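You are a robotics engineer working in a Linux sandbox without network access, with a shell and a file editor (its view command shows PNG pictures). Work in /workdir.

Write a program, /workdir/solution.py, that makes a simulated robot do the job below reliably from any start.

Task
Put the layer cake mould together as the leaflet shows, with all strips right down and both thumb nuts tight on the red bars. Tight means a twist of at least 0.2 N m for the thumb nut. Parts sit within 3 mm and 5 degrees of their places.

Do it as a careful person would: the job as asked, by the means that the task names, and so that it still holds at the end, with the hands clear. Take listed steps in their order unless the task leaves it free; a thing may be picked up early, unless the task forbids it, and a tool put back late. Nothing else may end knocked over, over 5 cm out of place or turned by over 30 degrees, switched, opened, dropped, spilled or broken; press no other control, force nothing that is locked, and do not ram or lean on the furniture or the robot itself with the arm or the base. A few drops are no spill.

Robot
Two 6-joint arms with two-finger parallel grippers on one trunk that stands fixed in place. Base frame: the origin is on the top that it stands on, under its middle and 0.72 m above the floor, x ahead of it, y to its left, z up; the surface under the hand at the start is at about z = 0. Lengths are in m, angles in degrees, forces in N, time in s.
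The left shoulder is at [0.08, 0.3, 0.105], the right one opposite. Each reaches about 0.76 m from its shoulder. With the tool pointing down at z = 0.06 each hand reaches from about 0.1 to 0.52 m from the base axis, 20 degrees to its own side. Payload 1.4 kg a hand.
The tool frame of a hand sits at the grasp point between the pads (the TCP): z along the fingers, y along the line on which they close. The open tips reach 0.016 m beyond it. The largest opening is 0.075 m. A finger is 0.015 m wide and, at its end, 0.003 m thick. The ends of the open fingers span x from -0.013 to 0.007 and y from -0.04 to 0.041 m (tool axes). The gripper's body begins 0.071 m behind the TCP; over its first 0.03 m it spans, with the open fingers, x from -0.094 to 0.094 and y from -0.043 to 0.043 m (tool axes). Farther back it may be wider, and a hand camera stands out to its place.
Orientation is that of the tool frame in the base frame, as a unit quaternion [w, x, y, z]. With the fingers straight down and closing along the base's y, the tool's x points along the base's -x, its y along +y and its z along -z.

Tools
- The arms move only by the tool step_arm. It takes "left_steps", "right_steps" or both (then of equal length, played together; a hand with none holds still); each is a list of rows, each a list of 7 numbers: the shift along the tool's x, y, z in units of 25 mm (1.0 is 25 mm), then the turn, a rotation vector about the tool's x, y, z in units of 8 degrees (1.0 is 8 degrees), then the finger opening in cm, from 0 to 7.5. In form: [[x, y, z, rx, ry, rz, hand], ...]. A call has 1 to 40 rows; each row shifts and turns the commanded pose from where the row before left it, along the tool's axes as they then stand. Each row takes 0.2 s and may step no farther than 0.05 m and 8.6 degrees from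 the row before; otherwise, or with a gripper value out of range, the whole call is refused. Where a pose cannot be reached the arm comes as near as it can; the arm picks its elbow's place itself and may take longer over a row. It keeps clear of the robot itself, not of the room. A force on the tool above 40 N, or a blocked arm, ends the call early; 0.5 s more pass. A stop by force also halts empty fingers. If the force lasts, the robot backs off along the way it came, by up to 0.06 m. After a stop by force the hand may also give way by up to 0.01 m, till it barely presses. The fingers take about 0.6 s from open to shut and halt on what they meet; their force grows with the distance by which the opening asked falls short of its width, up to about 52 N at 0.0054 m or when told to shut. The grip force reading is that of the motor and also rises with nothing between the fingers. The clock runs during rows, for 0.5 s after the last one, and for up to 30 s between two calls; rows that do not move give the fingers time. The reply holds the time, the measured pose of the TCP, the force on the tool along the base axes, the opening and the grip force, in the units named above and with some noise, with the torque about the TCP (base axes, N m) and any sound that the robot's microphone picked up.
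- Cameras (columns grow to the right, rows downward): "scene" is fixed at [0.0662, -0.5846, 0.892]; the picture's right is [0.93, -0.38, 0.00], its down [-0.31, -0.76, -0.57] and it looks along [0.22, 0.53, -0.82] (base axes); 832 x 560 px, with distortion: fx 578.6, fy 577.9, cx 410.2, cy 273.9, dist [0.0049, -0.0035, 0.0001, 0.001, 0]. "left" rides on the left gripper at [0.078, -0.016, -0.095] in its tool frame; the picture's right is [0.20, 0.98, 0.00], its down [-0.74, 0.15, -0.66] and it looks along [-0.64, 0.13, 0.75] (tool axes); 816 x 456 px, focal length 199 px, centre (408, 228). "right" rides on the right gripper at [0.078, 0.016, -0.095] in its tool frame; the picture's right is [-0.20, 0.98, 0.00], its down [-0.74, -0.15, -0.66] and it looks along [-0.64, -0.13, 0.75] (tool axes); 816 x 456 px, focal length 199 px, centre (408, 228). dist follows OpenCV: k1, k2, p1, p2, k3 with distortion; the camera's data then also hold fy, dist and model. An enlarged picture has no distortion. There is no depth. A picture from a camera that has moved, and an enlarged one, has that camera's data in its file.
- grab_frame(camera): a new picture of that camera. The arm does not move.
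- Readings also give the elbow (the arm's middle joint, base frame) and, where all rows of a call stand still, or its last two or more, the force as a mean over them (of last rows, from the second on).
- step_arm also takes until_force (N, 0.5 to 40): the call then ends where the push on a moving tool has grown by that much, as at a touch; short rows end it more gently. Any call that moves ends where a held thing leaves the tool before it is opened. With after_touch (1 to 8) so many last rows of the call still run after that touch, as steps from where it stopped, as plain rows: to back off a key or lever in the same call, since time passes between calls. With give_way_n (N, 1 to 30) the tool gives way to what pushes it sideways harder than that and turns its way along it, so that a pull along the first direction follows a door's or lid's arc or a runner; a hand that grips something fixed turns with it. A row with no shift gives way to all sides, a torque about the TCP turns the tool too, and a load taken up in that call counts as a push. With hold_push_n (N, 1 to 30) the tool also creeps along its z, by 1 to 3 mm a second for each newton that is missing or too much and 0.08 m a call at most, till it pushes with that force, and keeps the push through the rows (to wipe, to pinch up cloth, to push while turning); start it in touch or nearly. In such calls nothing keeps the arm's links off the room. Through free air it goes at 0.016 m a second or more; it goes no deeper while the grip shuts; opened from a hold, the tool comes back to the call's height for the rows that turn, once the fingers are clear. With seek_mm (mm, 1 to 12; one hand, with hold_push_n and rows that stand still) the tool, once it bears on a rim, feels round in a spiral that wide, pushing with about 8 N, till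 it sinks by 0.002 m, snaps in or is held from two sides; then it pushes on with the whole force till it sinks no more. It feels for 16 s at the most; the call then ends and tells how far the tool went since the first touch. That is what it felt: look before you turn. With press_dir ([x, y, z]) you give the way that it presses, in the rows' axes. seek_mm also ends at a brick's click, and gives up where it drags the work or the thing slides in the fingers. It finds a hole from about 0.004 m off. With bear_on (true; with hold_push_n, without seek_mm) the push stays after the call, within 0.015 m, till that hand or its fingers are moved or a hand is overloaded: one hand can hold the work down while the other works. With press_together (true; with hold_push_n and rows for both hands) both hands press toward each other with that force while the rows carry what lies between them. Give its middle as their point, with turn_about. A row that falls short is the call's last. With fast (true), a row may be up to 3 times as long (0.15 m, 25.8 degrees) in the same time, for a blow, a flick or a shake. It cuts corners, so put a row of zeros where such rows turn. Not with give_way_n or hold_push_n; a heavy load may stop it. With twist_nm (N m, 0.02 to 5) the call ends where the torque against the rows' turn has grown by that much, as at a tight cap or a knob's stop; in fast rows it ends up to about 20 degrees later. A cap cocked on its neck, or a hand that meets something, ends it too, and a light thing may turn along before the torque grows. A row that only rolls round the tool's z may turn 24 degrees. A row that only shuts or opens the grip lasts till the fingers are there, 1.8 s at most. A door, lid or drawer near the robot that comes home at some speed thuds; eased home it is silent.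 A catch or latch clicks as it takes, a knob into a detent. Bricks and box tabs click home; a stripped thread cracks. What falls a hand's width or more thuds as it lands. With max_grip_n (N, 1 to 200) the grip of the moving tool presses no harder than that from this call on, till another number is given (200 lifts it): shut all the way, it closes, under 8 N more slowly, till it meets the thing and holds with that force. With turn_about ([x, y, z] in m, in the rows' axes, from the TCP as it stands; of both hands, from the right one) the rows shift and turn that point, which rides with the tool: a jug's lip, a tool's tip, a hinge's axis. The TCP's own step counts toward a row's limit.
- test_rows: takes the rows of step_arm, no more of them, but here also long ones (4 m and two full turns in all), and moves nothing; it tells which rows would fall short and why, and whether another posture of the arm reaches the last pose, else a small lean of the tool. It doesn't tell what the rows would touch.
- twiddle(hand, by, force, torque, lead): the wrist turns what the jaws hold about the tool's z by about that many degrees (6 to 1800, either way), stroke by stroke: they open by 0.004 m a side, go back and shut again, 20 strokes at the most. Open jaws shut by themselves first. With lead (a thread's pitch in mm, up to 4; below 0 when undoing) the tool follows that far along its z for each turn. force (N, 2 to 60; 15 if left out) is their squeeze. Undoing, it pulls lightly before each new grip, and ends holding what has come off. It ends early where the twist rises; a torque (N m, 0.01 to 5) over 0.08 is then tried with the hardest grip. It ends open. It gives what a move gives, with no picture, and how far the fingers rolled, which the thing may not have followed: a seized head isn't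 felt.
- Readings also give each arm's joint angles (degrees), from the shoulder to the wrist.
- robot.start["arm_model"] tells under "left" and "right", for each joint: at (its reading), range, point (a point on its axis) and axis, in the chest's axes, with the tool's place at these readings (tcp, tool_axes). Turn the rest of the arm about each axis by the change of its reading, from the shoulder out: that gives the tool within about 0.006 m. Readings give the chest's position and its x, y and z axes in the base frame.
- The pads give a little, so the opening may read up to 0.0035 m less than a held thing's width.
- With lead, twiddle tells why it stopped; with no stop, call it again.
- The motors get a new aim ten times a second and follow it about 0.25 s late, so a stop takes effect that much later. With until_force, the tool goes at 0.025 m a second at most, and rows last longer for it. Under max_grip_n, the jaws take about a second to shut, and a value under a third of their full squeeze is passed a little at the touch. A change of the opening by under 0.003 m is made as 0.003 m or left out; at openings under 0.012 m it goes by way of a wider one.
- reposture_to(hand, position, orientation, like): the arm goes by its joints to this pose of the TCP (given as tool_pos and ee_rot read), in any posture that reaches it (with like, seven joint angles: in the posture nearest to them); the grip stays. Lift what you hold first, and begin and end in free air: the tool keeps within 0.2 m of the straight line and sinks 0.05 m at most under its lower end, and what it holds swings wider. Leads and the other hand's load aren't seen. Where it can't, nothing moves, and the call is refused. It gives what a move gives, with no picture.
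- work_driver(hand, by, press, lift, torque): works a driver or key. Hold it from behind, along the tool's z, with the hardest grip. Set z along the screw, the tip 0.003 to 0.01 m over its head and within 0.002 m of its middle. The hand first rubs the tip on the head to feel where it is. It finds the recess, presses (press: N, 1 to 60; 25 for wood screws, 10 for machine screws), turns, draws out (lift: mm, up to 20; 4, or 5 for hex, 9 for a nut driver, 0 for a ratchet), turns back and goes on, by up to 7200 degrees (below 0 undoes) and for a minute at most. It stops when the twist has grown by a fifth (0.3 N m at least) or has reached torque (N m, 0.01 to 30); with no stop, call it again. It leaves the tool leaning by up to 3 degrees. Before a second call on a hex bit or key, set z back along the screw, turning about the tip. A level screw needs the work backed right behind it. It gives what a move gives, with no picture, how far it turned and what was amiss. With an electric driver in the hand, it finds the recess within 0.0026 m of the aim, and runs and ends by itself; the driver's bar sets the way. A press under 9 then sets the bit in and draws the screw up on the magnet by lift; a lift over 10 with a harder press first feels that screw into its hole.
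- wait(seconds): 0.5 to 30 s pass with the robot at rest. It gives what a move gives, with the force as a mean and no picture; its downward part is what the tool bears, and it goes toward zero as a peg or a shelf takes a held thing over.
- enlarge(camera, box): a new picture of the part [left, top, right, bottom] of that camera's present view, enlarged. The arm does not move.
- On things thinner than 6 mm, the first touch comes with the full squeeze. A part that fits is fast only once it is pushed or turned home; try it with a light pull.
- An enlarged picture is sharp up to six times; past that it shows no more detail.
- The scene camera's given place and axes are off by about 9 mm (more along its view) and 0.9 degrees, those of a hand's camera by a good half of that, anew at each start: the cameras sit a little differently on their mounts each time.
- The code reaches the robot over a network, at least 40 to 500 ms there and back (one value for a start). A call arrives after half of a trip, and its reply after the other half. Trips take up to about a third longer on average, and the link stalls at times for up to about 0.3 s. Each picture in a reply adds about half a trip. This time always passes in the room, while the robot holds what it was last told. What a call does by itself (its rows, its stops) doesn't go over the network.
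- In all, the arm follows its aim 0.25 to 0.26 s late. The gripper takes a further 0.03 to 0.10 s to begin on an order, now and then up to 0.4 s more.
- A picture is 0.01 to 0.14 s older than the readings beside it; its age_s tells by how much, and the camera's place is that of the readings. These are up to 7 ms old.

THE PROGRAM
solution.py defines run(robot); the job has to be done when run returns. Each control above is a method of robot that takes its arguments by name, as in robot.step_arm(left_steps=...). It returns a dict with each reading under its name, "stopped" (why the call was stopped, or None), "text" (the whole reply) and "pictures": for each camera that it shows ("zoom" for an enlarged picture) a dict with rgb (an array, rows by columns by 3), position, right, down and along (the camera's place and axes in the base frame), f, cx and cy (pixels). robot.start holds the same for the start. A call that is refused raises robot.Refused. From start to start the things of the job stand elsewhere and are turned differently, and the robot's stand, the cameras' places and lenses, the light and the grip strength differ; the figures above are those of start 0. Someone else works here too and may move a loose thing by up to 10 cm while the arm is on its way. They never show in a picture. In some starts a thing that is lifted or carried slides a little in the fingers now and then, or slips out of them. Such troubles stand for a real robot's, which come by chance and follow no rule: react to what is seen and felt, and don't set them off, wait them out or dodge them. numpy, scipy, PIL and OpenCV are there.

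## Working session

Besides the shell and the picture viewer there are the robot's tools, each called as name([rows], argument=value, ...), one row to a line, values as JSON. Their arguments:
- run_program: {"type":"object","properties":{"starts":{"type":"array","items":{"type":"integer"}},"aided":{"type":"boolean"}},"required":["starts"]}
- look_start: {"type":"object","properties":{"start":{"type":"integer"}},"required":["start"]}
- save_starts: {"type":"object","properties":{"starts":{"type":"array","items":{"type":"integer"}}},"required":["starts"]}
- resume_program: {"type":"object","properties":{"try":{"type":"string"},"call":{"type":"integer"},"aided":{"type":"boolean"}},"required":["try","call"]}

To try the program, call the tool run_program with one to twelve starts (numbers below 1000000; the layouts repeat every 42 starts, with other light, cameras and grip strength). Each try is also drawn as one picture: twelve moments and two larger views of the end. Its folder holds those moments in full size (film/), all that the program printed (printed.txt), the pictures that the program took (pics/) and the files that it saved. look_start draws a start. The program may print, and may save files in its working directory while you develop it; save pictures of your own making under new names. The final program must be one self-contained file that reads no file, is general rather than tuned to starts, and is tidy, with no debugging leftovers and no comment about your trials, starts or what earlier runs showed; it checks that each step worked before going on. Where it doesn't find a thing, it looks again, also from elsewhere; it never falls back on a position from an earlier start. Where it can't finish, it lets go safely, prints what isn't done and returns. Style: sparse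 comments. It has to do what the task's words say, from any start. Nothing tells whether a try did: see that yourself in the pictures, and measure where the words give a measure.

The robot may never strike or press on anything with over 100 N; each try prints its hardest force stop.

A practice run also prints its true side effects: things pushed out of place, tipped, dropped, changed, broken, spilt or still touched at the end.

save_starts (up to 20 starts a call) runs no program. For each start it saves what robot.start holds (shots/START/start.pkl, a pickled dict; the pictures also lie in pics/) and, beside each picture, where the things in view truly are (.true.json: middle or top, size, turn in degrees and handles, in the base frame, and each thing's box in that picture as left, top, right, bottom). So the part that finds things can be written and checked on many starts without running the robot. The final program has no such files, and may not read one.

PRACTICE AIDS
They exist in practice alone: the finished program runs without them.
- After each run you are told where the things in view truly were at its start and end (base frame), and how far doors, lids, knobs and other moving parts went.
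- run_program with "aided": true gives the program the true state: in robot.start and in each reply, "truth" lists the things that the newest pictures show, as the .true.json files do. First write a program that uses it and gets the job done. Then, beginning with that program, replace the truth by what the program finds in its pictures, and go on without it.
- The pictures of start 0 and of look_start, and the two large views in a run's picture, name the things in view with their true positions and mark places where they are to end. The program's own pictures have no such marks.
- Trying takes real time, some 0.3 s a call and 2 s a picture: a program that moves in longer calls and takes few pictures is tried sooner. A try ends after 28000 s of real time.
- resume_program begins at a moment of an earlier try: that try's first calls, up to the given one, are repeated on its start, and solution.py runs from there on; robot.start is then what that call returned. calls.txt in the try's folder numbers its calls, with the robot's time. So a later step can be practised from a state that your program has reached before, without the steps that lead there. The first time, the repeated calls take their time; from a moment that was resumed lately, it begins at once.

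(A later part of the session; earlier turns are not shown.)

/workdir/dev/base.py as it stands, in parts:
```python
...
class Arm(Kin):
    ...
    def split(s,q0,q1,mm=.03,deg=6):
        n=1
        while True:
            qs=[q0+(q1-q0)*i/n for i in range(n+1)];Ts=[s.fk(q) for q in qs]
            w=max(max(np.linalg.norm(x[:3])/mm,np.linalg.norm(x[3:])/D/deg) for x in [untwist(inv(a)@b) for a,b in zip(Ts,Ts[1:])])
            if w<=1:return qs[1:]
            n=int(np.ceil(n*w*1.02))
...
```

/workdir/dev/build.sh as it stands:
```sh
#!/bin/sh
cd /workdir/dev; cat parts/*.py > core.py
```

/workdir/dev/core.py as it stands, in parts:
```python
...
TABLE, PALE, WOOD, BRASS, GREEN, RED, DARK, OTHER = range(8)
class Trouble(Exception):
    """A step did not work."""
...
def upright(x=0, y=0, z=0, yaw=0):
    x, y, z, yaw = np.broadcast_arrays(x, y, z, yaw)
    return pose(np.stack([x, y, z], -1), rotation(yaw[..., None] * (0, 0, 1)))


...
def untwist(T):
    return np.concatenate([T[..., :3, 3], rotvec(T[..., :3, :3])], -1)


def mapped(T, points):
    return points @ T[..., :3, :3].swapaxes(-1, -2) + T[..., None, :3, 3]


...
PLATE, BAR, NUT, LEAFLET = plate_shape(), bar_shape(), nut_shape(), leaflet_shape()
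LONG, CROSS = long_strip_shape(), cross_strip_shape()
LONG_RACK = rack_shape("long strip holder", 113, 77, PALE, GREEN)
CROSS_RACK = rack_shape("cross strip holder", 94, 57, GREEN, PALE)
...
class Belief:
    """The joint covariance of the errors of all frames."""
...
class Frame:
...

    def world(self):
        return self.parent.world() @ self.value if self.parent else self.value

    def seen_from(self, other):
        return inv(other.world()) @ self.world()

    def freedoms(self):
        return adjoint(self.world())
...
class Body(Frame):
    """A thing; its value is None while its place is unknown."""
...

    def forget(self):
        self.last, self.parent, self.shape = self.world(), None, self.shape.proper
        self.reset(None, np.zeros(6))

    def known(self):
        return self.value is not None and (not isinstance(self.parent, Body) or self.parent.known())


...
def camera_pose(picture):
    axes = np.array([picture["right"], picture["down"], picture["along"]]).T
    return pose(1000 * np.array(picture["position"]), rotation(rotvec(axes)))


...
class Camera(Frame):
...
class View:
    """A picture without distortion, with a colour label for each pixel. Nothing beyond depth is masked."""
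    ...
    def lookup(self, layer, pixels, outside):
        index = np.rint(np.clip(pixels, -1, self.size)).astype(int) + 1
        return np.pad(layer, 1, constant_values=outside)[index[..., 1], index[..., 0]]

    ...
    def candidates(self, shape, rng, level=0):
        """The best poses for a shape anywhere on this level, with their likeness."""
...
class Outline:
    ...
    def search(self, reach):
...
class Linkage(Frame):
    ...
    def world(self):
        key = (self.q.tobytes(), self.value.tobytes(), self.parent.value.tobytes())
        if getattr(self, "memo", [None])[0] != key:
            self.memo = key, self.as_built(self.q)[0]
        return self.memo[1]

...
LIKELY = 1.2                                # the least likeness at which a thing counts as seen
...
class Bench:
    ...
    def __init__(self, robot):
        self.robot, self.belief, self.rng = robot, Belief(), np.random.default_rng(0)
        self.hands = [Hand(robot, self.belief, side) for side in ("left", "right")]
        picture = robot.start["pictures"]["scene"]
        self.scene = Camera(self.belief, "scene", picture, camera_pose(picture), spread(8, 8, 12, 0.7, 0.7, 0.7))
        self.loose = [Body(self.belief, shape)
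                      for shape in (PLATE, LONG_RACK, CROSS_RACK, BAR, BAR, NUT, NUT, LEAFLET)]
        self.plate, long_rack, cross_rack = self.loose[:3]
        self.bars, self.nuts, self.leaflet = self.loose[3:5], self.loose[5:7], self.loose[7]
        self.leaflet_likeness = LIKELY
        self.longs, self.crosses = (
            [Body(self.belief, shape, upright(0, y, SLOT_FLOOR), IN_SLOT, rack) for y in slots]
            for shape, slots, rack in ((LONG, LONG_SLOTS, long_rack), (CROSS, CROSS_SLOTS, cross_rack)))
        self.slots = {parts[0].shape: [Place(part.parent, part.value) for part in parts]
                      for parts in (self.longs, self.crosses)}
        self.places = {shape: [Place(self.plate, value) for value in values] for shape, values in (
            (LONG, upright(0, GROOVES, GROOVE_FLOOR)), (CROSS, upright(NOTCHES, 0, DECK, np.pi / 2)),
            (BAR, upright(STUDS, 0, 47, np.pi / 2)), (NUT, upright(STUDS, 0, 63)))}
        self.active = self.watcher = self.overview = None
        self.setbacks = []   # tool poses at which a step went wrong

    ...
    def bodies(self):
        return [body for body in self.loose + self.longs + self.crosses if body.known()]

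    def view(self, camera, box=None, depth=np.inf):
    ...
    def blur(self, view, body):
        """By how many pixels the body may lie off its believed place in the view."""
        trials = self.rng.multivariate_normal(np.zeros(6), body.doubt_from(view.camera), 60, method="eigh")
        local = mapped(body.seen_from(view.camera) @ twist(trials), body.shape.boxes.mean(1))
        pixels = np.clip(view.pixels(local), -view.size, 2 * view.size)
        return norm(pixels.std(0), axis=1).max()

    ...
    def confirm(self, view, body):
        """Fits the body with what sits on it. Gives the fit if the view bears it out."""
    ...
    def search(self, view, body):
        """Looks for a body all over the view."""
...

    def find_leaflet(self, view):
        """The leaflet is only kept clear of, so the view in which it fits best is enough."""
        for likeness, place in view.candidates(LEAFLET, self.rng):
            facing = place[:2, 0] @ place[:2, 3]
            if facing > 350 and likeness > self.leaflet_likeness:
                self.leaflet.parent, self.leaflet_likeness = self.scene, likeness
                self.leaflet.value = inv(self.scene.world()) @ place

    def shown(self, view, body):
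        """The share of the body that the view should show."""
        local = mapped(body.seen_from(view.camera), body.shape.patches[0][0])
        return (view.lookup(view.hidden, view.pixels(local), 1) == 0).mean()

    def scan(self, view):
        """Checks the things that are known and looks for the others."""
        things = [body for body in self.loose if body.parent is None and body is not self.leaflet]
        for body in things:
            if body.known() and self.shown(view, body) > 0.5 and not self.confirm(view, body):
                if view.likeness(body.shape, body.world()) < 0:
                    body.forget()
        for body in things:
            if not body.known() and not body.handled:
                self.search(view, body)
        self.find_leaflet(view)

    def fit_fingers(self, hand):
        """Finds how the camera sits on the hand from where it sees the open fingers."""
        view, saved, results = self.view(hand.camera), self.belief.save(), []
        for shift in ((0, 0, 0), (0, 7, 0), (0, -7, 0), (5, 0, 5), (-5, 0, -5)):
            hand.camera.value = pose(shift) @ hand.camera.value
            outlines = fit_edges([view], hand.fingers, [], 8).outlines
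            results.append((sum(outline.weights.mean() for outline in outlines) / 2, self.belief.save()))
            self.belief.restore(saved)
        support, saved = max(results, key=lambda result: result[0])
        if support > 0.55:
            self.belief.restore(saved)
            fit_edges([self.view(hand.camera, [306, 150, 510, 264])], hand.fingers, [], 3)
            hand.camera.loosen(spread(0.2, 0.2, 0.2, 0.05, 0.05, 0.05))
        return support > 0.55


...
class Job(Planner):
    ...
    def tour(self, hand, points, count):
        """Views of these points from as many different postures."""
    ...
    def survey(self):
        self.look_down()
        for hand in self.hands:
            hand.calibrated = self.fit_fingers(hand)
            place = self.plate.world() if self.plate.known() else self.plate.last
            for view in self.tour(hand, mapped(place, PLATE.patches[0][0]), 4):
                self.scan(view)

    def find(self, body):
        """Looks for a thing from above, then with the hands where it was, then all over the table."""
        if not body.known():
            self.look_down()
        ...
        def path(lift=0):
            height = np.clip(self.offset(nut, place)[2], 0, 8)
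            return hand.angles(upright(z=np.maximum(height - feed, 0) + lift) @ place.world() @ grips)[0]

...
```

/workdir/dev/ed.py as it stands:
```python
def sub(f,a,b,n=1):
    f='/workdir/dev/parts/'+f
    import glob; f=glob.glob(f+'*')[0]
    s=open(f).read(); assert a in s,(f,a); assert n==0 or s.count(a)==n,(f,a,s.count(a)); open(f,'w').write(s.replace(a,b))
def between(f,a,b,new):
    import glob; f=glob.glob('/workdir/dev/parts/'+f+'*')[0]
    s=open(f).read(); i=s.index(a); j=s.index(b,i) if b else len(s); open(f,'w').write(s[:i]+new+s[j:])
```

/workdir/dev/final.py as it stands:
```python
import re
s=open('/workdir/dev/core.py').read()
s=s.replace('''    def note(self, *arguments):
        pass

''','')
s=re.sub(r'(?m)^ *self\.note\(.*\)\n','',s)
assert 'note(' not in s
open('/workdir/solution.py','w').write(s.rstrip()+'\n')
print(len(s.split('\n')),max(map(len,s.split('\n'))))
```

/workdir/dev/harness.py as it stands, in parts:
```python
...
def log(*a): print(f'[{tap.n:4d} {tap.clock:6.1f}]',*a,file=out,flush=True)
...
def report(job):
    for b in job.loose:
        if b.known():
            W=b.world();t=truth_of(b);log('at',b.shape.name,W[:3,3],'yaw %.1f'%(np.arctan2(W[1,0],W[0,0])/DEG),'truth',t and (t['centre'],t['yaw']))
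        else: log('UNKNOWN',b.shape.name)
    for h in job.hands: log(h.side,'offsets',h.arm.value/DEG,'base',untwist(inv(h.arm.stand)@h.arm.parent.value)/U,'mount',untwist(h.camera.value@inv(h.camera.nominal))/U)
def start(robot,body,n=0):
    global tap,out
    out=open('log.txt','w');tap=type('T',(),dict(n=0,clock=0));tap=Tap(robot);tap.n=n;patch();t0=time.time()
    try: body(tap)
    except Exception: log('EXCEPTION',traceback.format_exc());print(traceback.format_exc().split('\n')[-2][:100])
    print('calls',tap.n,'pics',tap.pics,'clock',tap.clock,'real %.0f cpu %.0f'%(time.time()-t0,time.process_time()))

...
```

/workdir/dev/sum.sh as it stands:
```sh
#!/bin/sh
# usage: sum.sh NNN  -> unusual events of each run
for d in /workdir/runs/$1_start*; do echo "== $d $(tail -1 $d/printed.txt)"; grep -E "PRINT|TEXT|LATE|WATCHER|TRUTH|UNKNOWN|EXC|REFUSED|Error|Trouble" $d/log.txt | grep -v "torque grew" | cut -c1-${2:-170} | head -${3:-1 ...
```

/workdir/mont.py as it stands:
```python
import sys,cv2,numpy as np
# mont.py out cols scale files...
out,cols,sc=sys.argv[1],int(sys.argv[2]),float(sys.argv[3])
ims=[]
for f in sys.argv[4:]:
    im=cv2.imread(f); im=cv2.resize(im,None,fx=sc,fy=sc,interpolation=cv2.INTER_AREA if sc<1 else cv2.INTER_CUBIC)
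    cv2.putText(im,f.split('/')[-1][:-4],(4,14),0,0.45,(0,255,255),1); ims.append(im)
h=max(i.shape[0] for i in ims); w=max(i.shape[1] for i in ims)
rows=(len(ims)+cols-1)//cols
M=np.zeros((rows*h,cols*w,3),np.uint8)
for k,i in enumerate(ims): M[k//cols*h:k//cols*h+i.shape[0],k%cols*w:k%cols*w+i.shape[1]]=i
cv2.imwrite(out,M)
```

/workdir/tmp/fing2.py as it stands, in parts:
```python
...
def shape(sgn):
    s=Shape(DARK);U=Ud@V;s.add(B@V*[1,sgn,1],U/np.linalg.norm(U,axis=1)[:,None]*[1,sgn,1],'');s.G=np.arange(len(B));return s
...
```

View /workdir/tmp/m.png

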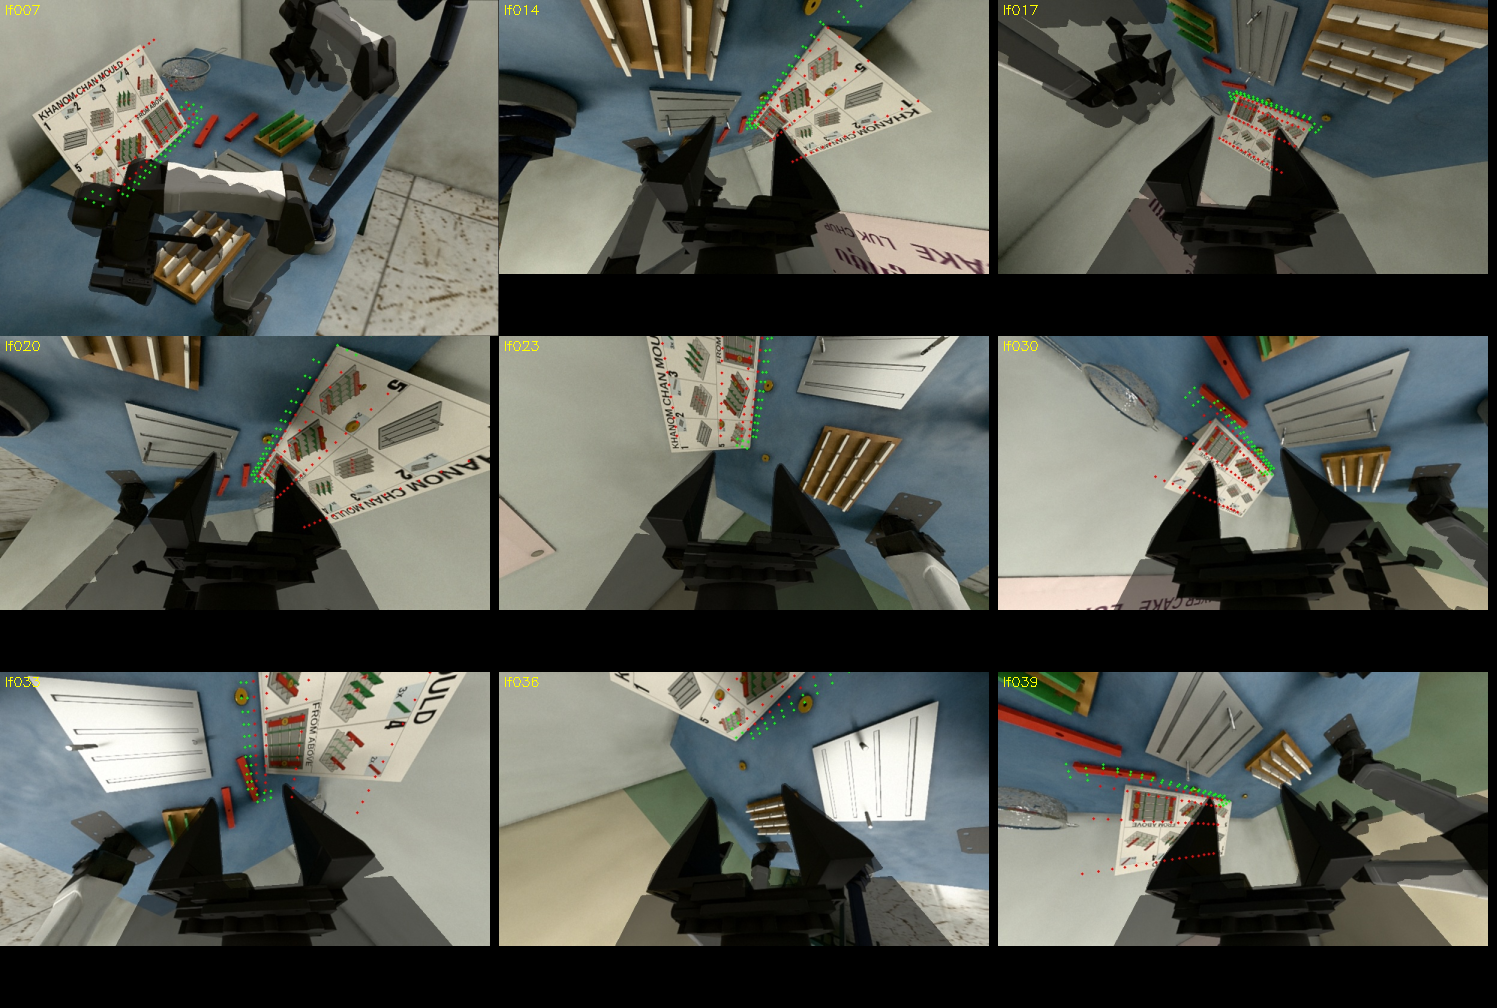

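```bash
cd /workdir/dev; cat > /tmp/e.py <<'E'
from ed import *
sub('c','''    def forget(self):
''','''    def world(self):
        if self.value is None:
            raise Trouble(f"the {self.shape.name} is lost from sight")
        return super().world()

    def forget(self):
''')
between('f','    def find_leaflet(self, view):','    def fit_fingers(self, hand):','''    def find_leaflet(self, view):
        """The leaflet is only kept clear of, so one good view is enough, best from a well known place."""
        bonus = 0.3 * (self.plate.known() and self.blur(view, self.plate) < 3)
        for likeness, place in view.candidates(LEAFLET, self.rng):
            facing = place[:2, 0] @ place[:2, 3]
            if facing > 350 and likeness > max(LIKELY, self.leaflet_worth - bonus):
                self.leaflet.parent, self.leaflet_worth = self.scene, likeness + bonus
                self.leaflet.value = inv(self.scene.world()) @ place

    def scan(self, view):
        """Checks the things that are known and looks for the others. Gone is what has left bare table."""
        things = [body for body in self.loose if body.parent is None and body is not self.leaflet]
        for body in filter(Body.known, things):
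            pixels = view.pixels(mapped(body.seen_from(view.camera), body.shape.patches[0][0]))
            shown, bare = view.lookup(view.hidden, pixels, 1) == 0, view.lookup(view.label, pixels, OTHER) == TABLE
            if shown.mean() > 0.5 and not self.confirm(view, body) and bare.mean() > 0.3:
                body.forget()
        for body in things:
            if not body.known() and not body.handled:
                self.search(view, body)
        self.find_leaflet(view)

''')
sub('f','        self.leaflet_likeness = LIKELY\n','        self.leaflet_worth = 0\n')
sub('h','        self.leaflet_likeness = LIKELY\n','        self.leaflet_worth = 0\n')
sub('h','''            for view in self.tour(hand, mapped(place, PLATE.patches[0][0]), 4):
                self.scan(view)
''','''            for view in self.tour(hand, mapped(place, PLATE.patches[0][0]), 4):
                self.scan(view)
        for body in self.loose[:-1]:
            with suppress(Trouble):
                self.find(body)
''')
E
PYTHONPATH=/workdir/dev python /tmp/e.py; ./build.sh; grep -n "shown\|leaflet_lik\|\.world()" parts/e_arm.py | head; sed -n '/def find_leaflet/,/def fit_fingers/p' core.py; grep -n "def find(self" -A16 core.py; cat parts/e_arm.py
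```

```text
51:        return self.chain(q + self.value[:6] + self.value[6:] * self.levers(q), self.parent.world())
206:        return untwist(inv(self.poses(q) @ point) @ self.tool.world() @ point)
210:        here = self.tool.world()
219:        self.follow(self.straight(raised(self.tool.world(), height)[0]), 6)
222:        self.follow(self.straight(self.tool.world() @ upright(z=-way)), 8)
    def find_leaflet(self, view):
        """The leaflet is only kept clear of, so one good view is enough, best from a well known place."""
        bonus = 0.3 * (self.plate.known() and self.blur(view, self.plate) < 3)
        for likeness, place in view.candidates(LEAFLET, self.rng):
            facing = place[:2, 0] @ place[:2, 3]
            if facing > 350 and likeness > max(LIKELY, self.leaflet_worth - bonus):
                self.leaflet.parent, self.leaflet_worth = self.scene, likeness + bonus
                self.leaflet.value = inv(self.scene.world()) @ place

    def scan(self, view):
        """Checks the things that are known and looks for the others. Gone is what has left bare table."""
        things = [body for body in self.loose if body.parent is None and body is not self.leaflet]
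        for body in filter(Body.known, things):
            pixels = view.pixels(mapped(body.seen_from(view.camera), body.shape.patches[0][0]))
            shown, bare = view.lookup(view.hidden, pixels, 1) == 0, view.lookup(view.label, pixels, OTHER) == TABLE
            if shown.mean() > 0.5 and not self.confirm(view, body) and bare.mean() > 0.3:
                body.forget()
        for body in things:
            if not body.known() and not body.handled:
                self.search(view, body)
        self.find_leaflet(view)

    def fit_fingers(self, hand):
1499:    def find(self, body):
1500-        """Looks for a thing from above, then with the hands where it was, then all over the table."""
1501-        if not body.known():
1502-            self.look_down()
1503-        areas = [body.last[:3, 3] * (1, 1, 0) + circle(100, 0, 12),
1504-                 *(circle(150, 0, 12) + (400, y, 0) for y in (300, -300, 0))]
1505-        for points in areas:
1506-            for hand in sorted(self.hands, key=lambda hand: norm(hand.arm.stand[:3, 3] - points.mean(0))):
1507-                for view in self.tour(hand, points, 0 if body.known() else 2):
1508-                    self.scan(view)
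1509-                    if body.handled and body.value is None:
1510-                        self.spot(view, body)
1511-        if not body.known():
1512-            raise Trouble(f"the {body.shape.name} is not to be found")
1513-
1514-    def spot(self, view, part):
1515-        """Finds a lost part in a view, and then once more in an enlargement, which tells its sides apart."""
# Arms

JOINTS = [0, 1, 3, 4, 5, 6]
FRICTION = np.array([0.25, 0.65, 0.6, 0.35, 0.4, 0.33]) * DEG   # lag at which a joint moves
PLAY = spread(0.4, 0.4, 0.25, 0.06, 0.06, 0.08)                 # what the arm's model leaves over
PARKED = np.array([-30, -25, 113, 75, 90, 0]) * DEG
ROW = np.array([25, 25, 25, 8 * DEG, 8 * DEG, 8 * DEG])
# Spheres (x, y, z, radius) that fill the gripper's body and camera, in the tool frame.
GRIPPER = np.array([(-44, 0, -120, 48), (-70, 22, -95, 24), (-70, -22, -95, 24), (-20, 28, -93, 24),
                    (-20, -28, -93, 24), (30, 0, -125, 25), (82, 0, -110, 30)], float)


class Linkage(Frame):
    """An arm's joints; its value holds their offsets and their droop under gravity."""

    def __init__(self, belief, start, side):
        model = start["arm_model"][side]
        points = 1000 * np.array(model["point"])[JOINTS]
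        self.stand = pose(1000 * np.array(start["chest position"]) + points[0])
        sigmas = np.array([3, 2, 2, 3, 1.5, 3.5, 0, 0.5, 0.6, 1.5, 0.5, 0]) * DEG
        super().__init__(belief, np.zeros(12), sigmas, Frame(belief, self.stand, spread(4, 4, 3, 0.9, 0.9, 0)))
        self.points, self.axes = points - points[0], np.array(model["axis"])[JOINTS]
        self.axes /= norm(self.axes, axis=1, keepdims=True)
        self.screws = np.zeros((6, 4, 4))
        self.screws[:, :3, :3] = np.cross(np.eye(3), self.axes[:, None])
        self.screws[:, :3, 3] = np.cross(self.points, self.axes)
        self.zero = np.array(model["at"])[JOINTS] * DEG
        self.q = self.zero.copy()
        self.tip = pose(1000 * np.array(model["tcp"]) - points[0],
                        rotation(rotvec(np.array(model["tool_axes"]).T)))
        self.low, self.high = (np.array(model["range"])[JOINTS] + (5, -5)).T * DEG
        self.low[2] = 38 * DEG   # near a straight elbow the readings mislead

    def chain(self, q, base):
        """The tool's pose, the joints' axes and the joints' points."""
        angles = (q - self.zero)[..., None, None]
        links = np.eye(4) + np.sin(angles) * self.screws + (1 - np.cos(angles)) * (self.screws @ self.screws)
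        for i in range(6):
            base = links[..., i, :, :] = base @ links[..., i, :, :]
        axes = (links[..., :3, :3] @ self.axes[..., None])[..., 0]
        return base @ self.tip, axes, mapped(links, self.points[:, None])[..., 0, :]

    def as_read(self, q):
        return self.chain(q, self.stand)

    def levers(self, q):
        tool, axes, points = self.as_read(q)
        return np.cross(axes, points - mapped(tool, GRIPPER[:1, :3]))[..., 2] / 250

    def as_built(self, q):
        return self.chain(q + self.value[:6] + self.value[6:] * self.levers(q), self.parent.world())

    def world(self):
        key = (self.q.tobytes(), self.value.tobytes(), self.parent.value.tobytes())
        if getattr(self, "memo", [None])[0] != key:
            self.memo = key, self.as_built(self.q)[0]
        return self.memo[1]

    def freedoms(self):
        _, axes, points = self.as_built(self.q)
        J = np.c_[np.cross(points, axes), axes].T
        return np.c_[J, J * self.levers(self.q)]

    def nudge(self, errors):
        self.value = self.value + errors

    def inverse(self, goals, q, chain, lever=150.0, slack=0.0):
        """Joint angles nearest to the goals, and the miss; lever weighs turns against shifts."""
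        q = np.array(np.broadcast_to(q, goals.shape[:-2] + (6,)))
        low, high = self.low - slack, self.high + slack
        for _ in range(25):
            tool, axes, points = chain(q)
            miss = np.concatenate([goals[..., :3, 3] - tool[..., :3, 3],
                                   lever * rotvec(goals[..., :3, :3] @ inv(tool[..., :3, :3]))], -1)
            J = np.concatenate([np.cross(axes, tool[..., None, :3, 3] - points), lever * axes], -1)
            step = (J @ miss[..., None])[..., 0]
            for _ in range(2):
                J = J * ~((q <= low) & (step < 0) | (q >= high) & (step > 0))[..., None]
                step = solve(J @ J.swapaxes(-1, -2) + 4 * np.eye(6), J @ miss[..., None])[..., 0]
            if abs(step).max() < 1e-5:
                break
            q = np.clip(q + step / np.maximum(1, abs(step).max(-1, keepdims=True) / 0.4), low, high)
        return q, norm(miss, axis=-1)

    def guess(self, goals):
        """A posture from which the inverse finds the goals with the elbow up."""
        reach = goals[..., :3, 3] - self.stand[:3, 3]
        q = np.zeros(goals.shape[:-2] + (6,)) + np.array([0, 25, 75, 75, 90, 0]) * DEG
        q[..., 0] = np.arctan2(reach[..., 1], reach[..., 0]) * np.sign(self.axes[0, 2])
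        tool, axes, _ = self.as_read(q)
        now, then = tool[..., :3, 1], goals[..., :3, 1]
        q[..., 5] = np.arctan2((np.cross(now, then) * axes[..., 5, :]).sum(-1), (now * then).sum(-1))
        return np.clip(q, self.low, self.high)


class Hand:
    """Moves one arm. The command runs ahead of the joints by their sag and their friction."""

    def __init__(self, robot, belief, side):
        self.robot, self.side = robot, side
        self.arm = Linkage(belief, robot.start, side)
        self.tool = Frame(belief, np.eye(4), PLAY, self.arm)
        picture = robot.start["pictures"][side]
        mount = inv(self.arm.stand @ self.arm.tip) @ camera_pose(picture)
        self.camera = Camera(belief, side, picture, mount, spread(4, 3.5, 5, 0.3, 0.3, 0.3), self.tool)
        self.fingers = [Body(belief, finger_shape(sign), pose((0, 37.5 * sign, 0)), parent=self.tool)
                        for sign in (-1, 1)]
        self.held, self.opening, self.calibrated = None, 75.0, False
        self.command, self.sag = self.arm.q.copy(), np.zeros(6)
        self.read(robot.start)

    def read(self, reply):
        self.gap = 1000 * reply[self.side + "_finger_gap"]
        self.force = np.array(reply[self.side + "_ft_force"])
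        # The tool's place is read more finely than the angles.
        q = np.array(reply[self.side + "_joint angles"])[JOINTS] * DEG
        tool, axes, points = self.arm.as_read(q)
        J = np.cross(axes, tool[:3, 3] - points)
        miss = 1000 * np.array(reply[self.side + "_tool_pos"]) - tool[:3, 3]
        self.arrive(q + J @ solve(J.T @ J + 2e4 * np.eye(3), miss))

    def arrive(self, q):
        way = abs(q - self.arm.q).max()
        keep = np.exp(-np.sqrt(way / (5 * DEG)))
        self.tool.reset(twist(keep * untwist(self.tool.value)), PLAY, keep)
        self.arm.loosen(np.repeat([0.02 * DEG * np.sqrt(way), 0], 6))
        self.arm.q = q

    def poses(self, q):
        return self.arm.as_built(q)[0] @ self.tool.value

    def angles(self, goals, q=None, **options):
        q = self.arm.guess(goals) if q is None else q
        return self.arm.inverse(goals @ inv(self.tool.value), q, self.arm.as_built, **options)

    def finger_points(self, opening):
        return [(points + (0, opening / 2, 0)) * (1, side, 1) for points in (FINGER, HEEL) for side in (-1, 1)]

    def finger_cloud(self, opening):
        points = SKIN + (0, opening / 2, 0)
        return np.vstack([points, points * (1, -1, 1)])

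    def spheres(self, q):
        """Centres and radii of spheres that fill the arm and the gripper's body."""
        tool, axes, points = self.arm.as_built(q)
        shares = np.linspace(0, 1, 6)[:, None]
        links = [points[..., [i], :] * (1 - shares) + points[..., [i + 1], :] * shares for i in (1, 2)]
        wrist = points[..., [4], :] + axes[..., [4], :] * [[-30], [0], [30]]
        centres = np.concatenate([*links, wrist, points[..., 5:, :], mapped(tool, GRIPPER[:, :3])], -2)
        return centres, np.r_[np.full(16, 42), GRIPPER[:, 3]]

    def call(self, control, **arguments):
        reply = getattr(self.robot, control)(**arguments)
        self.read(reply)
        if reply["stopped"]:
            self.command = self.arm.q + self.sag
        return reply["stopped"]

    def send(self, commands, opening=None, **options):
        """Plays commanded joint angles, one to a row; returns why it stopped, if it did."""
        self.opening = self.opening if opening is None else opening
        for first in range(0, len(commands), 40):
            batch = np.array([self.command, *commands[first:first + 40]])
            poses = self.arm.as_read(batch)[0]
            rows = np.insert(untwist(inv(poses[:-1]) @ poses[1:]) / ROW, 6, self.opening / 10, axis=1)
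            self.command = batch[-1]
            stopped = self.call("step_arm", **{self.side + "_steps": rows.tolist()}, **options)
            if stopped:
                return stopped
        return None

    def paced(self, commands, pace, turn=7.5):
        """The way through these commands, cut into rows of at most pace mm and turn degrees."""
        way = np.array([self.command, *commands])
        way = np.concatenate([np.linspace(a, b, 8) for a, b in zip(way, way[1:])])
        poses = self.arm.as_read(way)[0]
        steps = untwist(inv(poses[:-1]) @ poses[1:])
        rows = np.maximum(norm(steps[:, :3], axis=1) / pace, norm(steps[:, 3:], axis=1) / (turn * DEG))
        rows = np.r_[0, np.cumsum(rows + 1e-9)]
        marks = np.linspace(0, rows[-1], int(rows[-1]) + 2)[1:]
        return np.array([np.interp(marks, rows, joint) for joint in way.T]).T

    def leading(self, path):
        """The commands under which the joints keep to the path despite their friction."""
        q, lead, commands = self.arm.q, self.command - self.sag - self.arm.q, []
        lead = np.clip(lead, -FRICTION, FRICTION)
        for target in path:
            lead = np.clip(lead + FRICTION * (target - q) / (0.1 * DEG), -FRICTION, FRICTION)
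            commands.append(target + self.sag + lead)
            q = target
        return commands

    def follow(self, path, pace=25.0, turn=7.5, free=True, **options):
        """Moves along joint angles; unless free, the hand may meet something on the way."""
        commands = self.paced(self.leading(path), pace, turn)
        stopped = self.send([*commands, commands[-1]], fast=turn > 8, **options)
        if free and (stopped or abs(path[-1] - self.arm.q).max() > 2.5 * DEG):
            raise Trouble(stopped or f"the {self.side} arm was held up")
        if free:
            self.sag += 0.3 * np.clip(path[-1] - self.arm.q, -0.6 * DEG, 0.6 * DEG)
        return stopped

    def miss(self, q):
        """How the tool, or what it holds, lies off where these joint angles would put it."""
        point = self.held.value if self.held else np.eye(4)
        return untwist(inv(self.poses(q) @ point) @ self.tool.world() @ point)

    def straight(self, goal):
        """Joint angles along a straight line from here to the goal."""
        here = self.tool.world()
        way = untwist(inv(here) @ goal)
        shares = np.linspace(0, 1, 2 + int(norm(way[:3]) / 8 + norm(way[3:]) / (5 * DEG)))[1:, None]
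        path, miss = self.angles(here @ twist(shares * way), self.arm.q, slack=2 * DEG)
        if miss.max() > 2:
            raise Trouble(f"the {self.side} arm can't reach")
        return path

    def rise(self, height):
        self.follow(self.straight(raised(self.tool.world(), height)[0]), 6)

    def withdraw(self, way):
        self.follow(self.straight(self.tool.world() @ upright(z=-way)), 8)

    def reach(self, goal):
        """Goes straight to the goal, making up for a joint that sticks; tells if it got there."""
        path = self.straight(goal)
        stopped = self.follow(path, 5, free=False)
        if not stopped and 4 < norm(self.miss(path[-1])[:3]) < 10:
            stopped = self.send([self.command + 0.7 * (path[-1] - self.arm.q)] * 2)
        return not stopped and norm(self.miss(path[-1])[:3]) < 6

    def swing(self, q):
        """Goes through free air by the joints. This also tells the robot's own command anew."""
        command = self.leading([q])[0] - self.sag
        goal = self.arm.as_read(command)[0]
        try:
            stopped = self.call("reposture_to", hand=self.side, position=(goal[:3, 3] / 1000).tolist(),
                                orientation=Rotation.from_matrix(goal[:3, :3]).as_quat(scalar_first=True).tolist(),
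                                like=np.insert(command / DEG, 2, 0).tolist())
        except self.robot.Refused:
            self.follow([q])
            return
        if stopped:
            raise Trouble(f"the {self.side} arm was stopped: {stopped}")
        self.command, self.sag = command, np.zeros(6)

    def settle(self, goal, tolerance):
        """Centres the tool on the goal by fading shakes that free the joints of their friction."""
        q = self.straight(goal)[-1]
        shakes = np.outer(np.arange(7, -1, -1) / 4 * (-1) ** np.arange(8), FRICTION * (1, 1, -1, 1, 1, 1))
        for _ in range(2):
            miss = self.miss(q)
            if norm(miss[:3] * (1, 1, 0.6)) + 60 * abs(miss[5]) < tolerance:
                break
            if self.send([*self.paced([q + self.sag], 10), *(q + self.sag + shakes)]):
                raise Trouble(f"the {self.side} arm was held up")
            self.sag += 0.5 * np.clip(q - self.arm.q, -0.6 * DEG, 0.6 * DEG)

    def holds(self, width):
        return abs(self.gap - width + 1.5) < 2.6

    def relax(self):
        self.send([*self.paced([self.arm.q + self.sag], 25), self.arm.q + self.sag])

    def grip(self, opening):
        self.send([self.command] * 2, opening)

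    def clasp(self, goal, width, name):
        """Goes to the goal and shuts the fingers on a thing of this width."""
        opening = self.opening
        if not self.reach(goal):
            raise Trouble(f"the fingers don't get to the {name}")
        self.grip(0)
        if not self.holds(width):
            self.grip(opening)
            raise Trouble(f"the fingers missed the {name}")
```

```bash
cd /workdir/dev; cat > /tmp/e.py <<'E'
from ed import *
between('f','        self.loose = [Body(self.belief, shape)','        self.longs, self.crosses = (','''        self.loose = [Body(self.belief, shape) for shape in (PLATE, LONG_RACK, CROSS_RACK, BAR, BAR, NUT, NUT)]
        self.plate, long_rack, cross_rack = self.loose[:3]
        self.bars, self.nuts = self.loose[3:5], self.loose[5:]
        self.leaflet, self.leaflet_worth = Body(self.belief, LEAFLET), 0
''')
sub('f','for body in self.loose + self.longs + self.crosses if','for body in (*self.loose, self.leaflet, *self.longs, *self.crosses) if')
sub('f','if body.parent is None and body is not self.leaflet]','if body.parent is None]')
sub('h','self.loose[:-1]','self.loose')
E
PYTHONPATH=/workdir/dev python /tmp/e.py; ./build.sh; sed -i 's/for b in job.loose:/for b in job.loose+[job.leaflet]:/' harness.py; sed -n '/^class Bench/,/def view/p' core.py; python final.py; cp ../solution.py solution_058.py
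cd /workdir; cat > solution.py <<'E'
import sys; sys.path.insert(0,'/workdir/dev')
import harness as H, core, numpy as np
from core import *
def body(robot):
    np_=Job.next_part;ins=Job.inspect;seen=set()
    def lose(job,key):
        if key in seen: return
        seen.add(key);W=job.plate.world();job.plate.forget();job.plate.last=upright(30,-50)@W@upright(yaw=.3);H.log('PRINT lose plate',key,W[:3,3])
        job.find(job.plate);H.log('PRINT found',untwist(inv(W)@job.plate.world())/H.U)
    def next_part(job,parts,places):
        if parts[0].shape is not LONG: lose(job,parts[0].shape.name)
        return np_(job,parts,places)
    def inspect(job):
        lose(job,'end');return ins(job)
    Job.next_part=next_part;Job.inspect=inspect
    core.run(robot)
def run(robot): H.start(robot,body)
E
```

```text
class Bench:
    """The robot and the things, as far as they are known."""

    def __init__(self, robot):
        self.robot, self.belief, self.rng = robot, Belief(), np.random.default_rng(0)
        self.hands = [Hand(robot, self.belief, side) for side in ("left", "right")]
        picture = robot.start["pictures"]["scene"]
        self.scene = Camera(self.belief, "scene", picture, camera_pose(picture), spread(8, 8, 12, 0.7, 0.7, 0.7))
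        self.loose = [Body(self.belief, shape) for shape in (PLATE, LONG_RACK, CROSS_RACK, BAR, BAR, NUT, NUT)]
        self.plate, long_rack, cross_rack = self.loose[:3]
        self.bars, self.nuts = self.loose[3:5], self.loose[5:]
        self.leaflet, self.leaflet_worth = Body(self.belief, LEAFLET), 0
        self.longs, self.crosses = (
            [Body(self.belief, shape, upright(0, y, SLOT_FLOOR), IN_SLOT, rack) for y in slots]
            for shape, slots, rack in ((LONG, LONG_SLOTS, long_rack), (CROSS, CROSS_SLOTS, cross_rack)))
        self.slots = {parts[0].shape: [Place(part.parent, part.value) for part in parts]
                      for parts in (self.longs, self.crosses)}
        self.places = {shape: [Place(self.plate, value) for value in values] for shape, values in (
            (LONG, upright(0, GROOVES, GROOVE_FLOOR)), (CROSS, upright(NOTCHES, 0, DECK, np.pi / 2)),
            (BAR, upright(STUDS, 0, 47, np.pi / 2)), (NUT, upright(STUDS, 0, 63)))}
        self.active = self.watcher = self.overview = None
        self.setbacks = []   # tool poses at which a step went wrong

    def other(self, hand):
        return self.hands[hand is self.hands[0]]

    def bodies(self):
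        return [body for body in (*self.loose, self.leaflet, *self.longs, *self.crosses) if body.known()]

    def view(self, camera, box=None, depth=np.inf):
1878 120
```

run_program(starts=[97,56], aided=true)

```text
start 97: the program ran to its end; ended at 1269 s after 808 calls; force stops 0; side effects: none; picture: runs/058_start97/film.png
truly, at the start (base frame, m): mould base plate middle [0.266, -0.099, 0.039], turned 169.0 degrees; long mould strip middle [0.177, 0.182, 0.031], turned -96.0 degrees; long mould strip middle [0.217, 0.177, 0.031], turned -96.0 degrees; long mould strip middle [0.256, 0.173, 0.031], turned -96.0 degrees; long mould strip middle [0.296, 0.168, 0.031], turned -96.0 degrees; cross mould strip middle [0.19, -0.346, 0.029], turned -108.0 degrees; cross mould strip middle [0.228, -0.359, 0.029], turned -108.0 degrees; cross mould strip middle [0.266, -0.371, 0.029], turned -108.0 degrees; clamp bar middle [0.376, -0.333, 0.008], turned -99.0 degrees; clamp bar middle [0.47, -0.261, 0.008], turned 99.0 degrees; thumb nut middle [0.492, -0.056, 0.008], turned -62.0 degrees; thumb nut middle [0.473, 0.19, 0.008], turned 10.0 degrees; cross strip holder middle [0.228, -0.359, 0.011], turned -108.0 degrees; long strip holder middle [0.237, 0.175, 0.011], turned -96.0 degrees; leaflet middle [0.644, -0.051, 0.133], turned -92.0 degrees; sieve middle [0.67, -0.54, 0.046], turned -100.0 degrees
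truly, at the end (base frame, m): mould base plate middle [0.266, -0.099, 0.039], turned 169.0 degrees; long mould strip middle [0.262, -0.121, 0.031], turned -11.0 degrees; long mould strip middle [0.253, -0.165, 0.031], turned 169.0 degrees; long mould strip middle [0.271, -0.077, 0.031], turned -11.0 degrees; long mould strip middle [0.28, -0.033, 0.031], turned -11.0 degrees; cross mould strip middle [0.32, -0.11, 0.033], turned 78.0 degrees; cross mould strip middle [0.212, -0.088, 0.033], turned -102.0 degrees; cross mould strip middle [0.266, -0.099, 0.033], turned -102.0 degrees; clamp bar middle [0.352, -0.117, 0.055], turned 78.0 degrees; clamp bar middle [0.18, -0.082, 0.055], turned 78.0 degrees; thumb nut middle [0.492, -0.056, 0.008], turned -62.0 degrees; thumb nut middle [0.473, 0.19, 0.008], turned 10.0 degrees; cross strip holder middle [0.228, -0.359, 0.011], turned -108.0 degrees; long strip holder middle [0.237, 0.175, 0.011], turned -96.0 degrees
calls 808 pics 247 clock 1269.0 real 1458 cpu 326

start 56: the program ran to its end; ended at 1303 s after 807 calls; force stops 0; side effects: none; picture: runs/058_start56/film.png
truly, at the start (base frame, m): mould base plate middle [0.399, -0.067, 0.039], turned 174.0 degrees; long mould strip middle [0.196, 0.228, 0.031], turned -94.0 degrees; long mould strip middle [0.236, 0.225, 0.031], turned -94.0 degrees; long mould strip middle [0.275, 0.222, 0.031], turned -94.0 degrees; long mould strip middle [0.315, 0.219, 0.031], turned -94.0 degrees; cross mould strip middle [0.204, -0.349, 0.029], turned -80.0 degrees; cross mould strip middle [0.243, -0.342, 0.029], turned -80.0 degrees; cross mould strip middle [0.282, -0.335, 0.029], turned -80.0 degrees; clamp bar middle [0.38, -0.319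, 0.008], turned -104.0 degrees; clamp bar middle [0.475, -0.285, 0.008], turned -83.0 degrees; thumb nut middle [0.405, 0.073, 0.008], turned -81.0 degrees; thumb nut middle [0.505, 0.093, 0.008], turned 65.0 degrees; long strip holder middle [0.255, 0.224, 0.011], turned -94.0 degrees; cross strip holder middle [0.243, -0.342, 0.011], turned -80.0 degrees; sieve middle [0.67, -0.49, 0.046], turned -100.0 degrees; leaflet middle [0.68, -0.066, 0.133], turned -86.0 degrees
truly, at the end (base frame, m): mould base plate middle [0.399, -0.067, 0.039], turned 174.0 degrees; long mould strip middle [0.392, -0.134, 0.031], turned 174.0 degrees; long mould strip middle [0.407, 0.0, 0.031], turned -6.0 degrees; long mould strip middle [0.397, -0.089, 0.031], turned -7.0 degrees; long mould strip middle [0.402, -0.045, 0.031], turned -7.0 degrees; cross mould strip middle [0.345, -0.061, 0.033], turned 84.0 degrees; cross mould strip middle [0.454, -0.073, 0.033], turned 84.0 degrees; cross mould strip middle [0.399, -0.067, 0.033], turned 84.0 degrees; clamp bar middle [0.487, -0.077, 0.055], turned -96.0 degrees; clamp bar middle [0.312, -0.058, 0.055], turned 83.0 degrees; thumb nut middle [0.405, 0.073, 0.008], turned -81.0 degrees; thumb nut middle [0.505, 0.093, 0.008], turned 65.0 degrees; cross strip holder middle [0.243, -0.342, 0.011], turned -80.0 degrees; long strip holder middle [0.255, 0.224, 0.011], turned -94.0 degrees
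calls 807 pics 246 clock 1302.7 real 1433 cpu 280
```

```bash
cd /workdir; dev/sum.sh 058 170 30; grep -h "at leaflet" runs/058*/log.txt
```

```text
== /workdir/runs/058_start56 calls 807 pics 246 clock 1302.7 real 1433 cpu 280
[ 165  294.9] PRINT lose plate cross strip [397.68 -64.54   0.14]
[ 171  304.9] PRINT found [ 1.44  2.15 -0.17  0.03  0.01 -0.05]
[ 289  504.5] PRINT lose plate clamp bar [406.5  -65.86   0.24]
[ 295  514.6] PRINT found [-6.82  5.32 -0.28 -0.17 -0.03  0.08]
[ 300  526.4] TRUTH moved clamp bar [ 407. -251.    8.] -104.0 0 was [array([ 380., -319.,    8.]), array([ 475., -285.,    8.])]
[ 300  526.4] PRINT Once more: the clamp bar is not where it was
[ 377  649.2] PRINT lose plate thumb nut [400.8  -59.7   -0.13]
[ 439  745.1] PRINT Once more: the base plate is not to be found
[ 500  836.8] PRINT Once more: the base plate is not to be found
[ 561  928.2] PRINT Once more: the base plate is not to be found
[ 622 1021.5] PRINT Once more: the base plate is not to be found
[ 683 1112.5] PRINT Once more: the base plate is not to be found
[ 744 1205.5] PRINT Once more: the base plate is not to be found
[ 805 1298.6] PRINT Giving up: the base plate is not to be found
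[ 807 1302.7] PRINT Not done: 2 of the 2 thumb nuts.
== /workdir/runs/058_start97 calls 808 pics 247 clock 1269.0 real 1458 cpu 326
[ 174  327.2] PRINT lose plate cross strip [262.71 -96.98   0.11]
[ 186  346.8] PRINT found [ 0.02  2.08 -0.47 -0.    0.08  0.37]
[ 191  360.0] PRINT Once more: the cross strip holder is not where it was
[ 301  532.6] PRINT lose plate clamp bar [260.69 -90.14  -0.24]
[ 313  551.9] PRINT found [ 2.97 -4.97  0.12 -0.14  0.01 -0.03]
[ 378  656.0] PRINT lose plate thumb nut [262.37 -94.28   0.24]
[ 440  746.2] PRINT Once more: the base plate is not to be found
[ 501  831.8] PRINT Once more: the base plate is not to be found
[ 562  918.5] PRINT Once more: the base plate is not to be found
[ 623 1004.9] PRINT Once more: the base plate is not to be found
[ 684 1091.1] PRINT Once more: the base plate is not to be found
[ 745 1176.7] PRINT Once more: the base plate is not to be found
[ 806 1265.5] PRINT Giving up: the base plate is not to be found
[ 808 1269.0] PRINT Not done: 2 of the 2 thumb nuts.
[  37   63.7] at leaflet [584.42 -63.96   0.53] yaw 4.6 truth None
[  42   68.4] at leaflet [534.94 -78.37   1.38] yaw -4.0 truth None
```

```bash
cd /workdir; sed -n '/lose plate cross/,/Once more: the cross strip holder/p' runs/058_start97/log.txt | grep -vE "follow|swing" | cut -c1-170 | tail -22; grep -n "cross strip holder" runs/058_start97/log.txt | head -5 | cut -c1-170; sed -n '/lose plate thumb/,/Once more/p' runs/058_start97/log.txt | grep "base plate" | cut -c1-200 | head; ls runs/058_start97/pics/*.png | wc -l; ls runs/058_start97/pics/*.png | sed -n '120,135p' | xargs -n1 basename | tr '\n' ' '
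```

```text
[ 180  336.5]   confirm scene clamp bar blur 0.2 sup 0.85 chi 2 moved [ 0.33 -0.07 -0.02 -0.    0.02  0.04] c0.85/246
[ 180  336.5]   confirm scene clamp bar blur 0.2 sup 0.82 chi 4 moved [ 0.31 -0.08  0.02 -0.   -0.03  0.08] c0.82/245
[ 180  336.5]   confirm scene thumb nut blur 0.2 sup 0.51 chi 1 moved [ 0.06 -0.18  0.03  0.    0.   -0.01] t0.51/116
[ 183  341.2]   confirm right long strip holder blur 0.7 sup 0.85 chi 2 moved [-0.36 -0.11  0.01  0.   -0.01  0.05] l0.85/264
[ 183  341.2]   confirm right clamp bar blur 1.3 sup 0.85 chi 1 moved [ 0.17 -0.11 -0.01  0.01 -0.   -0.04] c0.85/164
[ 183  341.2]   confirm right clamp bar blur 0.3 sup 0.83 chi 3 moved [-0.04 -0.09 -0.01 -0.01  0.01  0.01] c0.83/231
[ 183  341.2]   confirm right thumb nut blur 0.2 sup 0.72 chi 0 moved [ 0.06 -0.1  -0.03 -0.   -0.   -0.01] t0.72/118
[ 183  341.2]   confirm right thumb nut blur 0.2 sup 0.64 chi 1 moved [-0.18  0.08 -0.03 -0.   -0.   -0.  ] t0.64/121
[ 183  341.2]   confirm right base plate blur 17.6 sup 0.72 chi 16 moved [-1.93 -7.1  -0.06  0.06 -0.04 -0.69] b0.73/510 l0.73/250 l0.71/244 l0.70/255 l0.70/255
[ 186  346.8]   confirm right base plate blur 2.8 sup 0.69 chi 3 moved [-0.01  0.06 -0.04 -0.02  0.02  0.04] b0.72/541 l0.71/155 l0.80/158 l0.63/255 l0.66/235
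[ 186  346.8]   confirm right cross strip holder blur 0.6 sup 0.66 chi 110 moved [ 0.82  2.72  0.33  0.04 -0.14 -0.13] c0.58/210 c0.58/194 c0.65/194 c0.64/194
[ 186  346.8]   confirm right clamp bar blur 0.2 sup 0.63 chi 13 moved [ 0.1  -0.16 -0.14  0.01  0.02 -0.04] c0.63/245
[ 186  346.8]   confirm right clamp bar blur 0.2 sup 0.67 chi 12 moved [-0.05  0.1  -0.08 -0.02 -0.01 -0.05] c0.67/245
[ 186  346.8]   confirm right thumb nut blur 0.2 sup 0.77 chi 5 moved [-0.09 -0.25 -0.    0.   -0.   -0.01] t0.77/110
[ 186  346.8] PRINT found [ 0.02  2.08 -0.47 -0.    0.08  0.37]
[ 186  346.8] plan CROSS 0.60 right lean 5 [ 1.63  0.   41.91] to base plate [ 0.  0. 13.]
[ 186  346.8] SNAPSHOT install
[ 186  346.8] plan CROSS 0.60 right lean 5 [ 1.63  0.   41.91] to base plate [ 0.  0. 13.]
[ 189  356.9]   confirm right cross strip holder blur 1.2 sup 0.40 chi 16 moved [-1.05  0.21 -0.12  0.    0.04 -0.17] c0.23/106 c0.73/159 c0.36/145 c0.35/194
[ 191  360.0]   CONFIRM-NOT right cross strip holder blur 1.1 sup 0.32 chi 7 moved [-0.  0.  0.  0. -0. -0.] c0.15/79 c0.65/162 c0.23/130 c0.24/178
[ 191  360.0]   CONFIRM-NOT right cross strip holder blur 12.8 sup 0.19 chi 5 moved [-0.  0.  0.  0. -0. -0.] c0.16/88 c0.38/175 c0.07/123 c0.12/168
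[ 191  360.0] PRINT Once more: the cross strip holder is not where it was
73:[  42   68.4]   confirm scene cross strip holder blur 5.4 sup 0.68 chi 8 moved [ 0.17  0.26 -0.05  0.03 -0.01  0.72] c0.61/148 c0.68/195 c0.67/194 c0.68/194
76:[  42   68.4] at cross strip holder [ 233.76 -354.2    -0.05] yaw 73.3 truth ([0.228, -0.359, 0.011], -108.0)
272:[ 180  336.5]   confirm scene cross strip holder blur 0.2 sup 0.71 chi 1 moved [-0.21 -0.24 -0.03  0.03 -0.01  0.  ] c0.65/135 c0.70/195 c0.68/194 c0.70/194
287:[ 186  346.8]   confirm right cross strip holder blur 0.6 sup 0.66 chi 110 moved [ 0.82  2.72  0.33  0.04 -0.14 -0.13] c0.58/210 c0.58/194 c0.65/194 c0.64/194
297:[ 189  356.9]   confirm right cross strip holder blur 1.2 sup 0.40 chi 16 moved [-1.05  0.21 -0.12  0.    0.04 -0.17] c0.23/106 c0.73/159 c0.36/145 c0.35/194
[ 440  746.2] PRINT Once more: the base plate is not to be found
250
386_zoom.png 392_right.png 394_right.png 403_left.png 404_right.png 405_zoom.png 410_right.png 411_zoom.png 415_right.png 416_zoom.png 420_right.png 421_zoom.png 427_scene.png 430_right.png 433_right.png 438_left.png 
```

```bash
cd /workdir; cat > tmp/pl.py <<'E'
import sys,glob,json,numpy as np,cv2
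sys.path.insert(0,'/workdir/dev')
import core
from core import *
def load(p):
    d=json.load(open(p[:-4]+'.json'));d['rgb']=cv2.imread(p)[:,:,::-1].copy();return d
def worth(w): return np.array([w.get(c,0.) for c in range(OTHER+1)])
ins,aro=PLATE.patches[0][0],PLATE.patches[1][0]
V={'old':list(PLATE.patches),
   'rg':[(ins,worth({TABLE:-2,PALE:1,WOOD:-2,RED:1,GREEN:1})),PLATE.patches[1]],
   'rg.7':[(ins,worth({TABLE:-2,PALE:1,WOOD:-2,RED:.7,GREEN:.7})),PLATE.patches[1]]}
for run,true in(('058_start97',(266,-99)),('058_start56',(399,-67))):
    fs=sorted(glob.glob(f'runs/{run}/pics/*.png'));fs=[f for f in fs if 425<int(f.split('/')[-1][:3])<500 and 'zoom' not in f][:11]
    for f in fs:
        name=f.split('_')[-1][:-4];b=Belief();pic=load(f)
        cam=Camera(b,name,load(f'runs/{run}/pics/000_{name}.png'),camera_pose(pic),np.zeros(6));v=View(cam,pic,np.inf)
        s=''
        for k,p in V.items():
            PLATE.patches=p;c=v.candidates(PLATE,np.random.default_rng(0))
            good=[l for l,P in c if norm(P[:2,3]-true)<45];bad=[l for l,P in c if norm(P[:2,3]-true)>=45]
            s+='  %s %.2f/%.2f'%(k,max(good,default=0),max(bad,default=0))
        print(f[-14:],s)
E
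python tmp/pl.py; python mont.py tmp/m.png 3 0.6 runs/058_start97/pics/4{27,30,33,38}_*.png $(ls runs/058_start97/pics/4[45]*.png | head -2)
```

```text
/427_scene.png   old 0.00/0.00  rg 0.00/0.00  rg.7 0.00/0.00
/430_right.png   old 1.17/0.70  rg 1.48/1.15  rg.7 1.38/0.74
/433_right.png   old 0.84/0.00  rg 1.34/0.00  rg.7 1.19/0.00
s/438_left.png   old 0.00/0.00  rg 0.91/0.91  rg.7 0.84/0.75
s/441_left.png   old 0.82/0.00  rg 1.13/1.26  rg.7 1.10/1.13
s/444_left.png   old 0.00/0.69  rg 0.00/1.03  rg.7 1.18/1.01
s/447_left.png   old 0.66/0.73  rg 0.95/0.81  rg.7 0.88/0.73
/453_right.png   old 0.00/0.43  rg 0.00/0.58  rg.7 0.00/0.44
/456_right.png   old 0.00/0.68  rg 1.19/0.68  rg.7 1.09/0.68
/459_right.png   old 0.00/0.82  rg 0.00/0.89  rg.7 0.00/0.86
/462_right.png   old 0.71/0.87  rg 1.56/0.93  rg.7 1.40/0.90
/428_scene.png   old 0.00/0.72  rg 1.73/0.75  rg.7 1.50/0.59
/431_right.png   old 0.00/0.52  rg 1.42/0.65  rg.7 1.32/0.61
/434_right.png   old 1.09/0.00  rg 1.44/1.05  rg.7 1.31/0.00
s/439_left.png   old 0.00/0.00  rg 1.03/1.24  rg.7 0.69/0.97
s/442_left.png   old 0.80/0.00  rg 1.42/1.22  rg.7 1.25/1.04
s/445_left.png   old 0.00/0.67  rg 1.19/1.19  rg.7 1.04/0.94
s/448_left.png   old 0.00/0.66  rg 0.85/1.01  rg.7 0.72/0.72
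/454_right.png   old 0.00/0.00  rg 0.00/0.00  rg.7 0.00/0.00
/457_right.png   old 0.00/0.57  rg 0.87/1.18  rg.7 0.75/0.92
/460_right.png   old 1.06/0.42  rg 1.49/0.50  rg.7 1.35/0.48
/463_right.png   old 0.00/0.00  rg 0.00/0.73  rg.7 0.00/0.00
```

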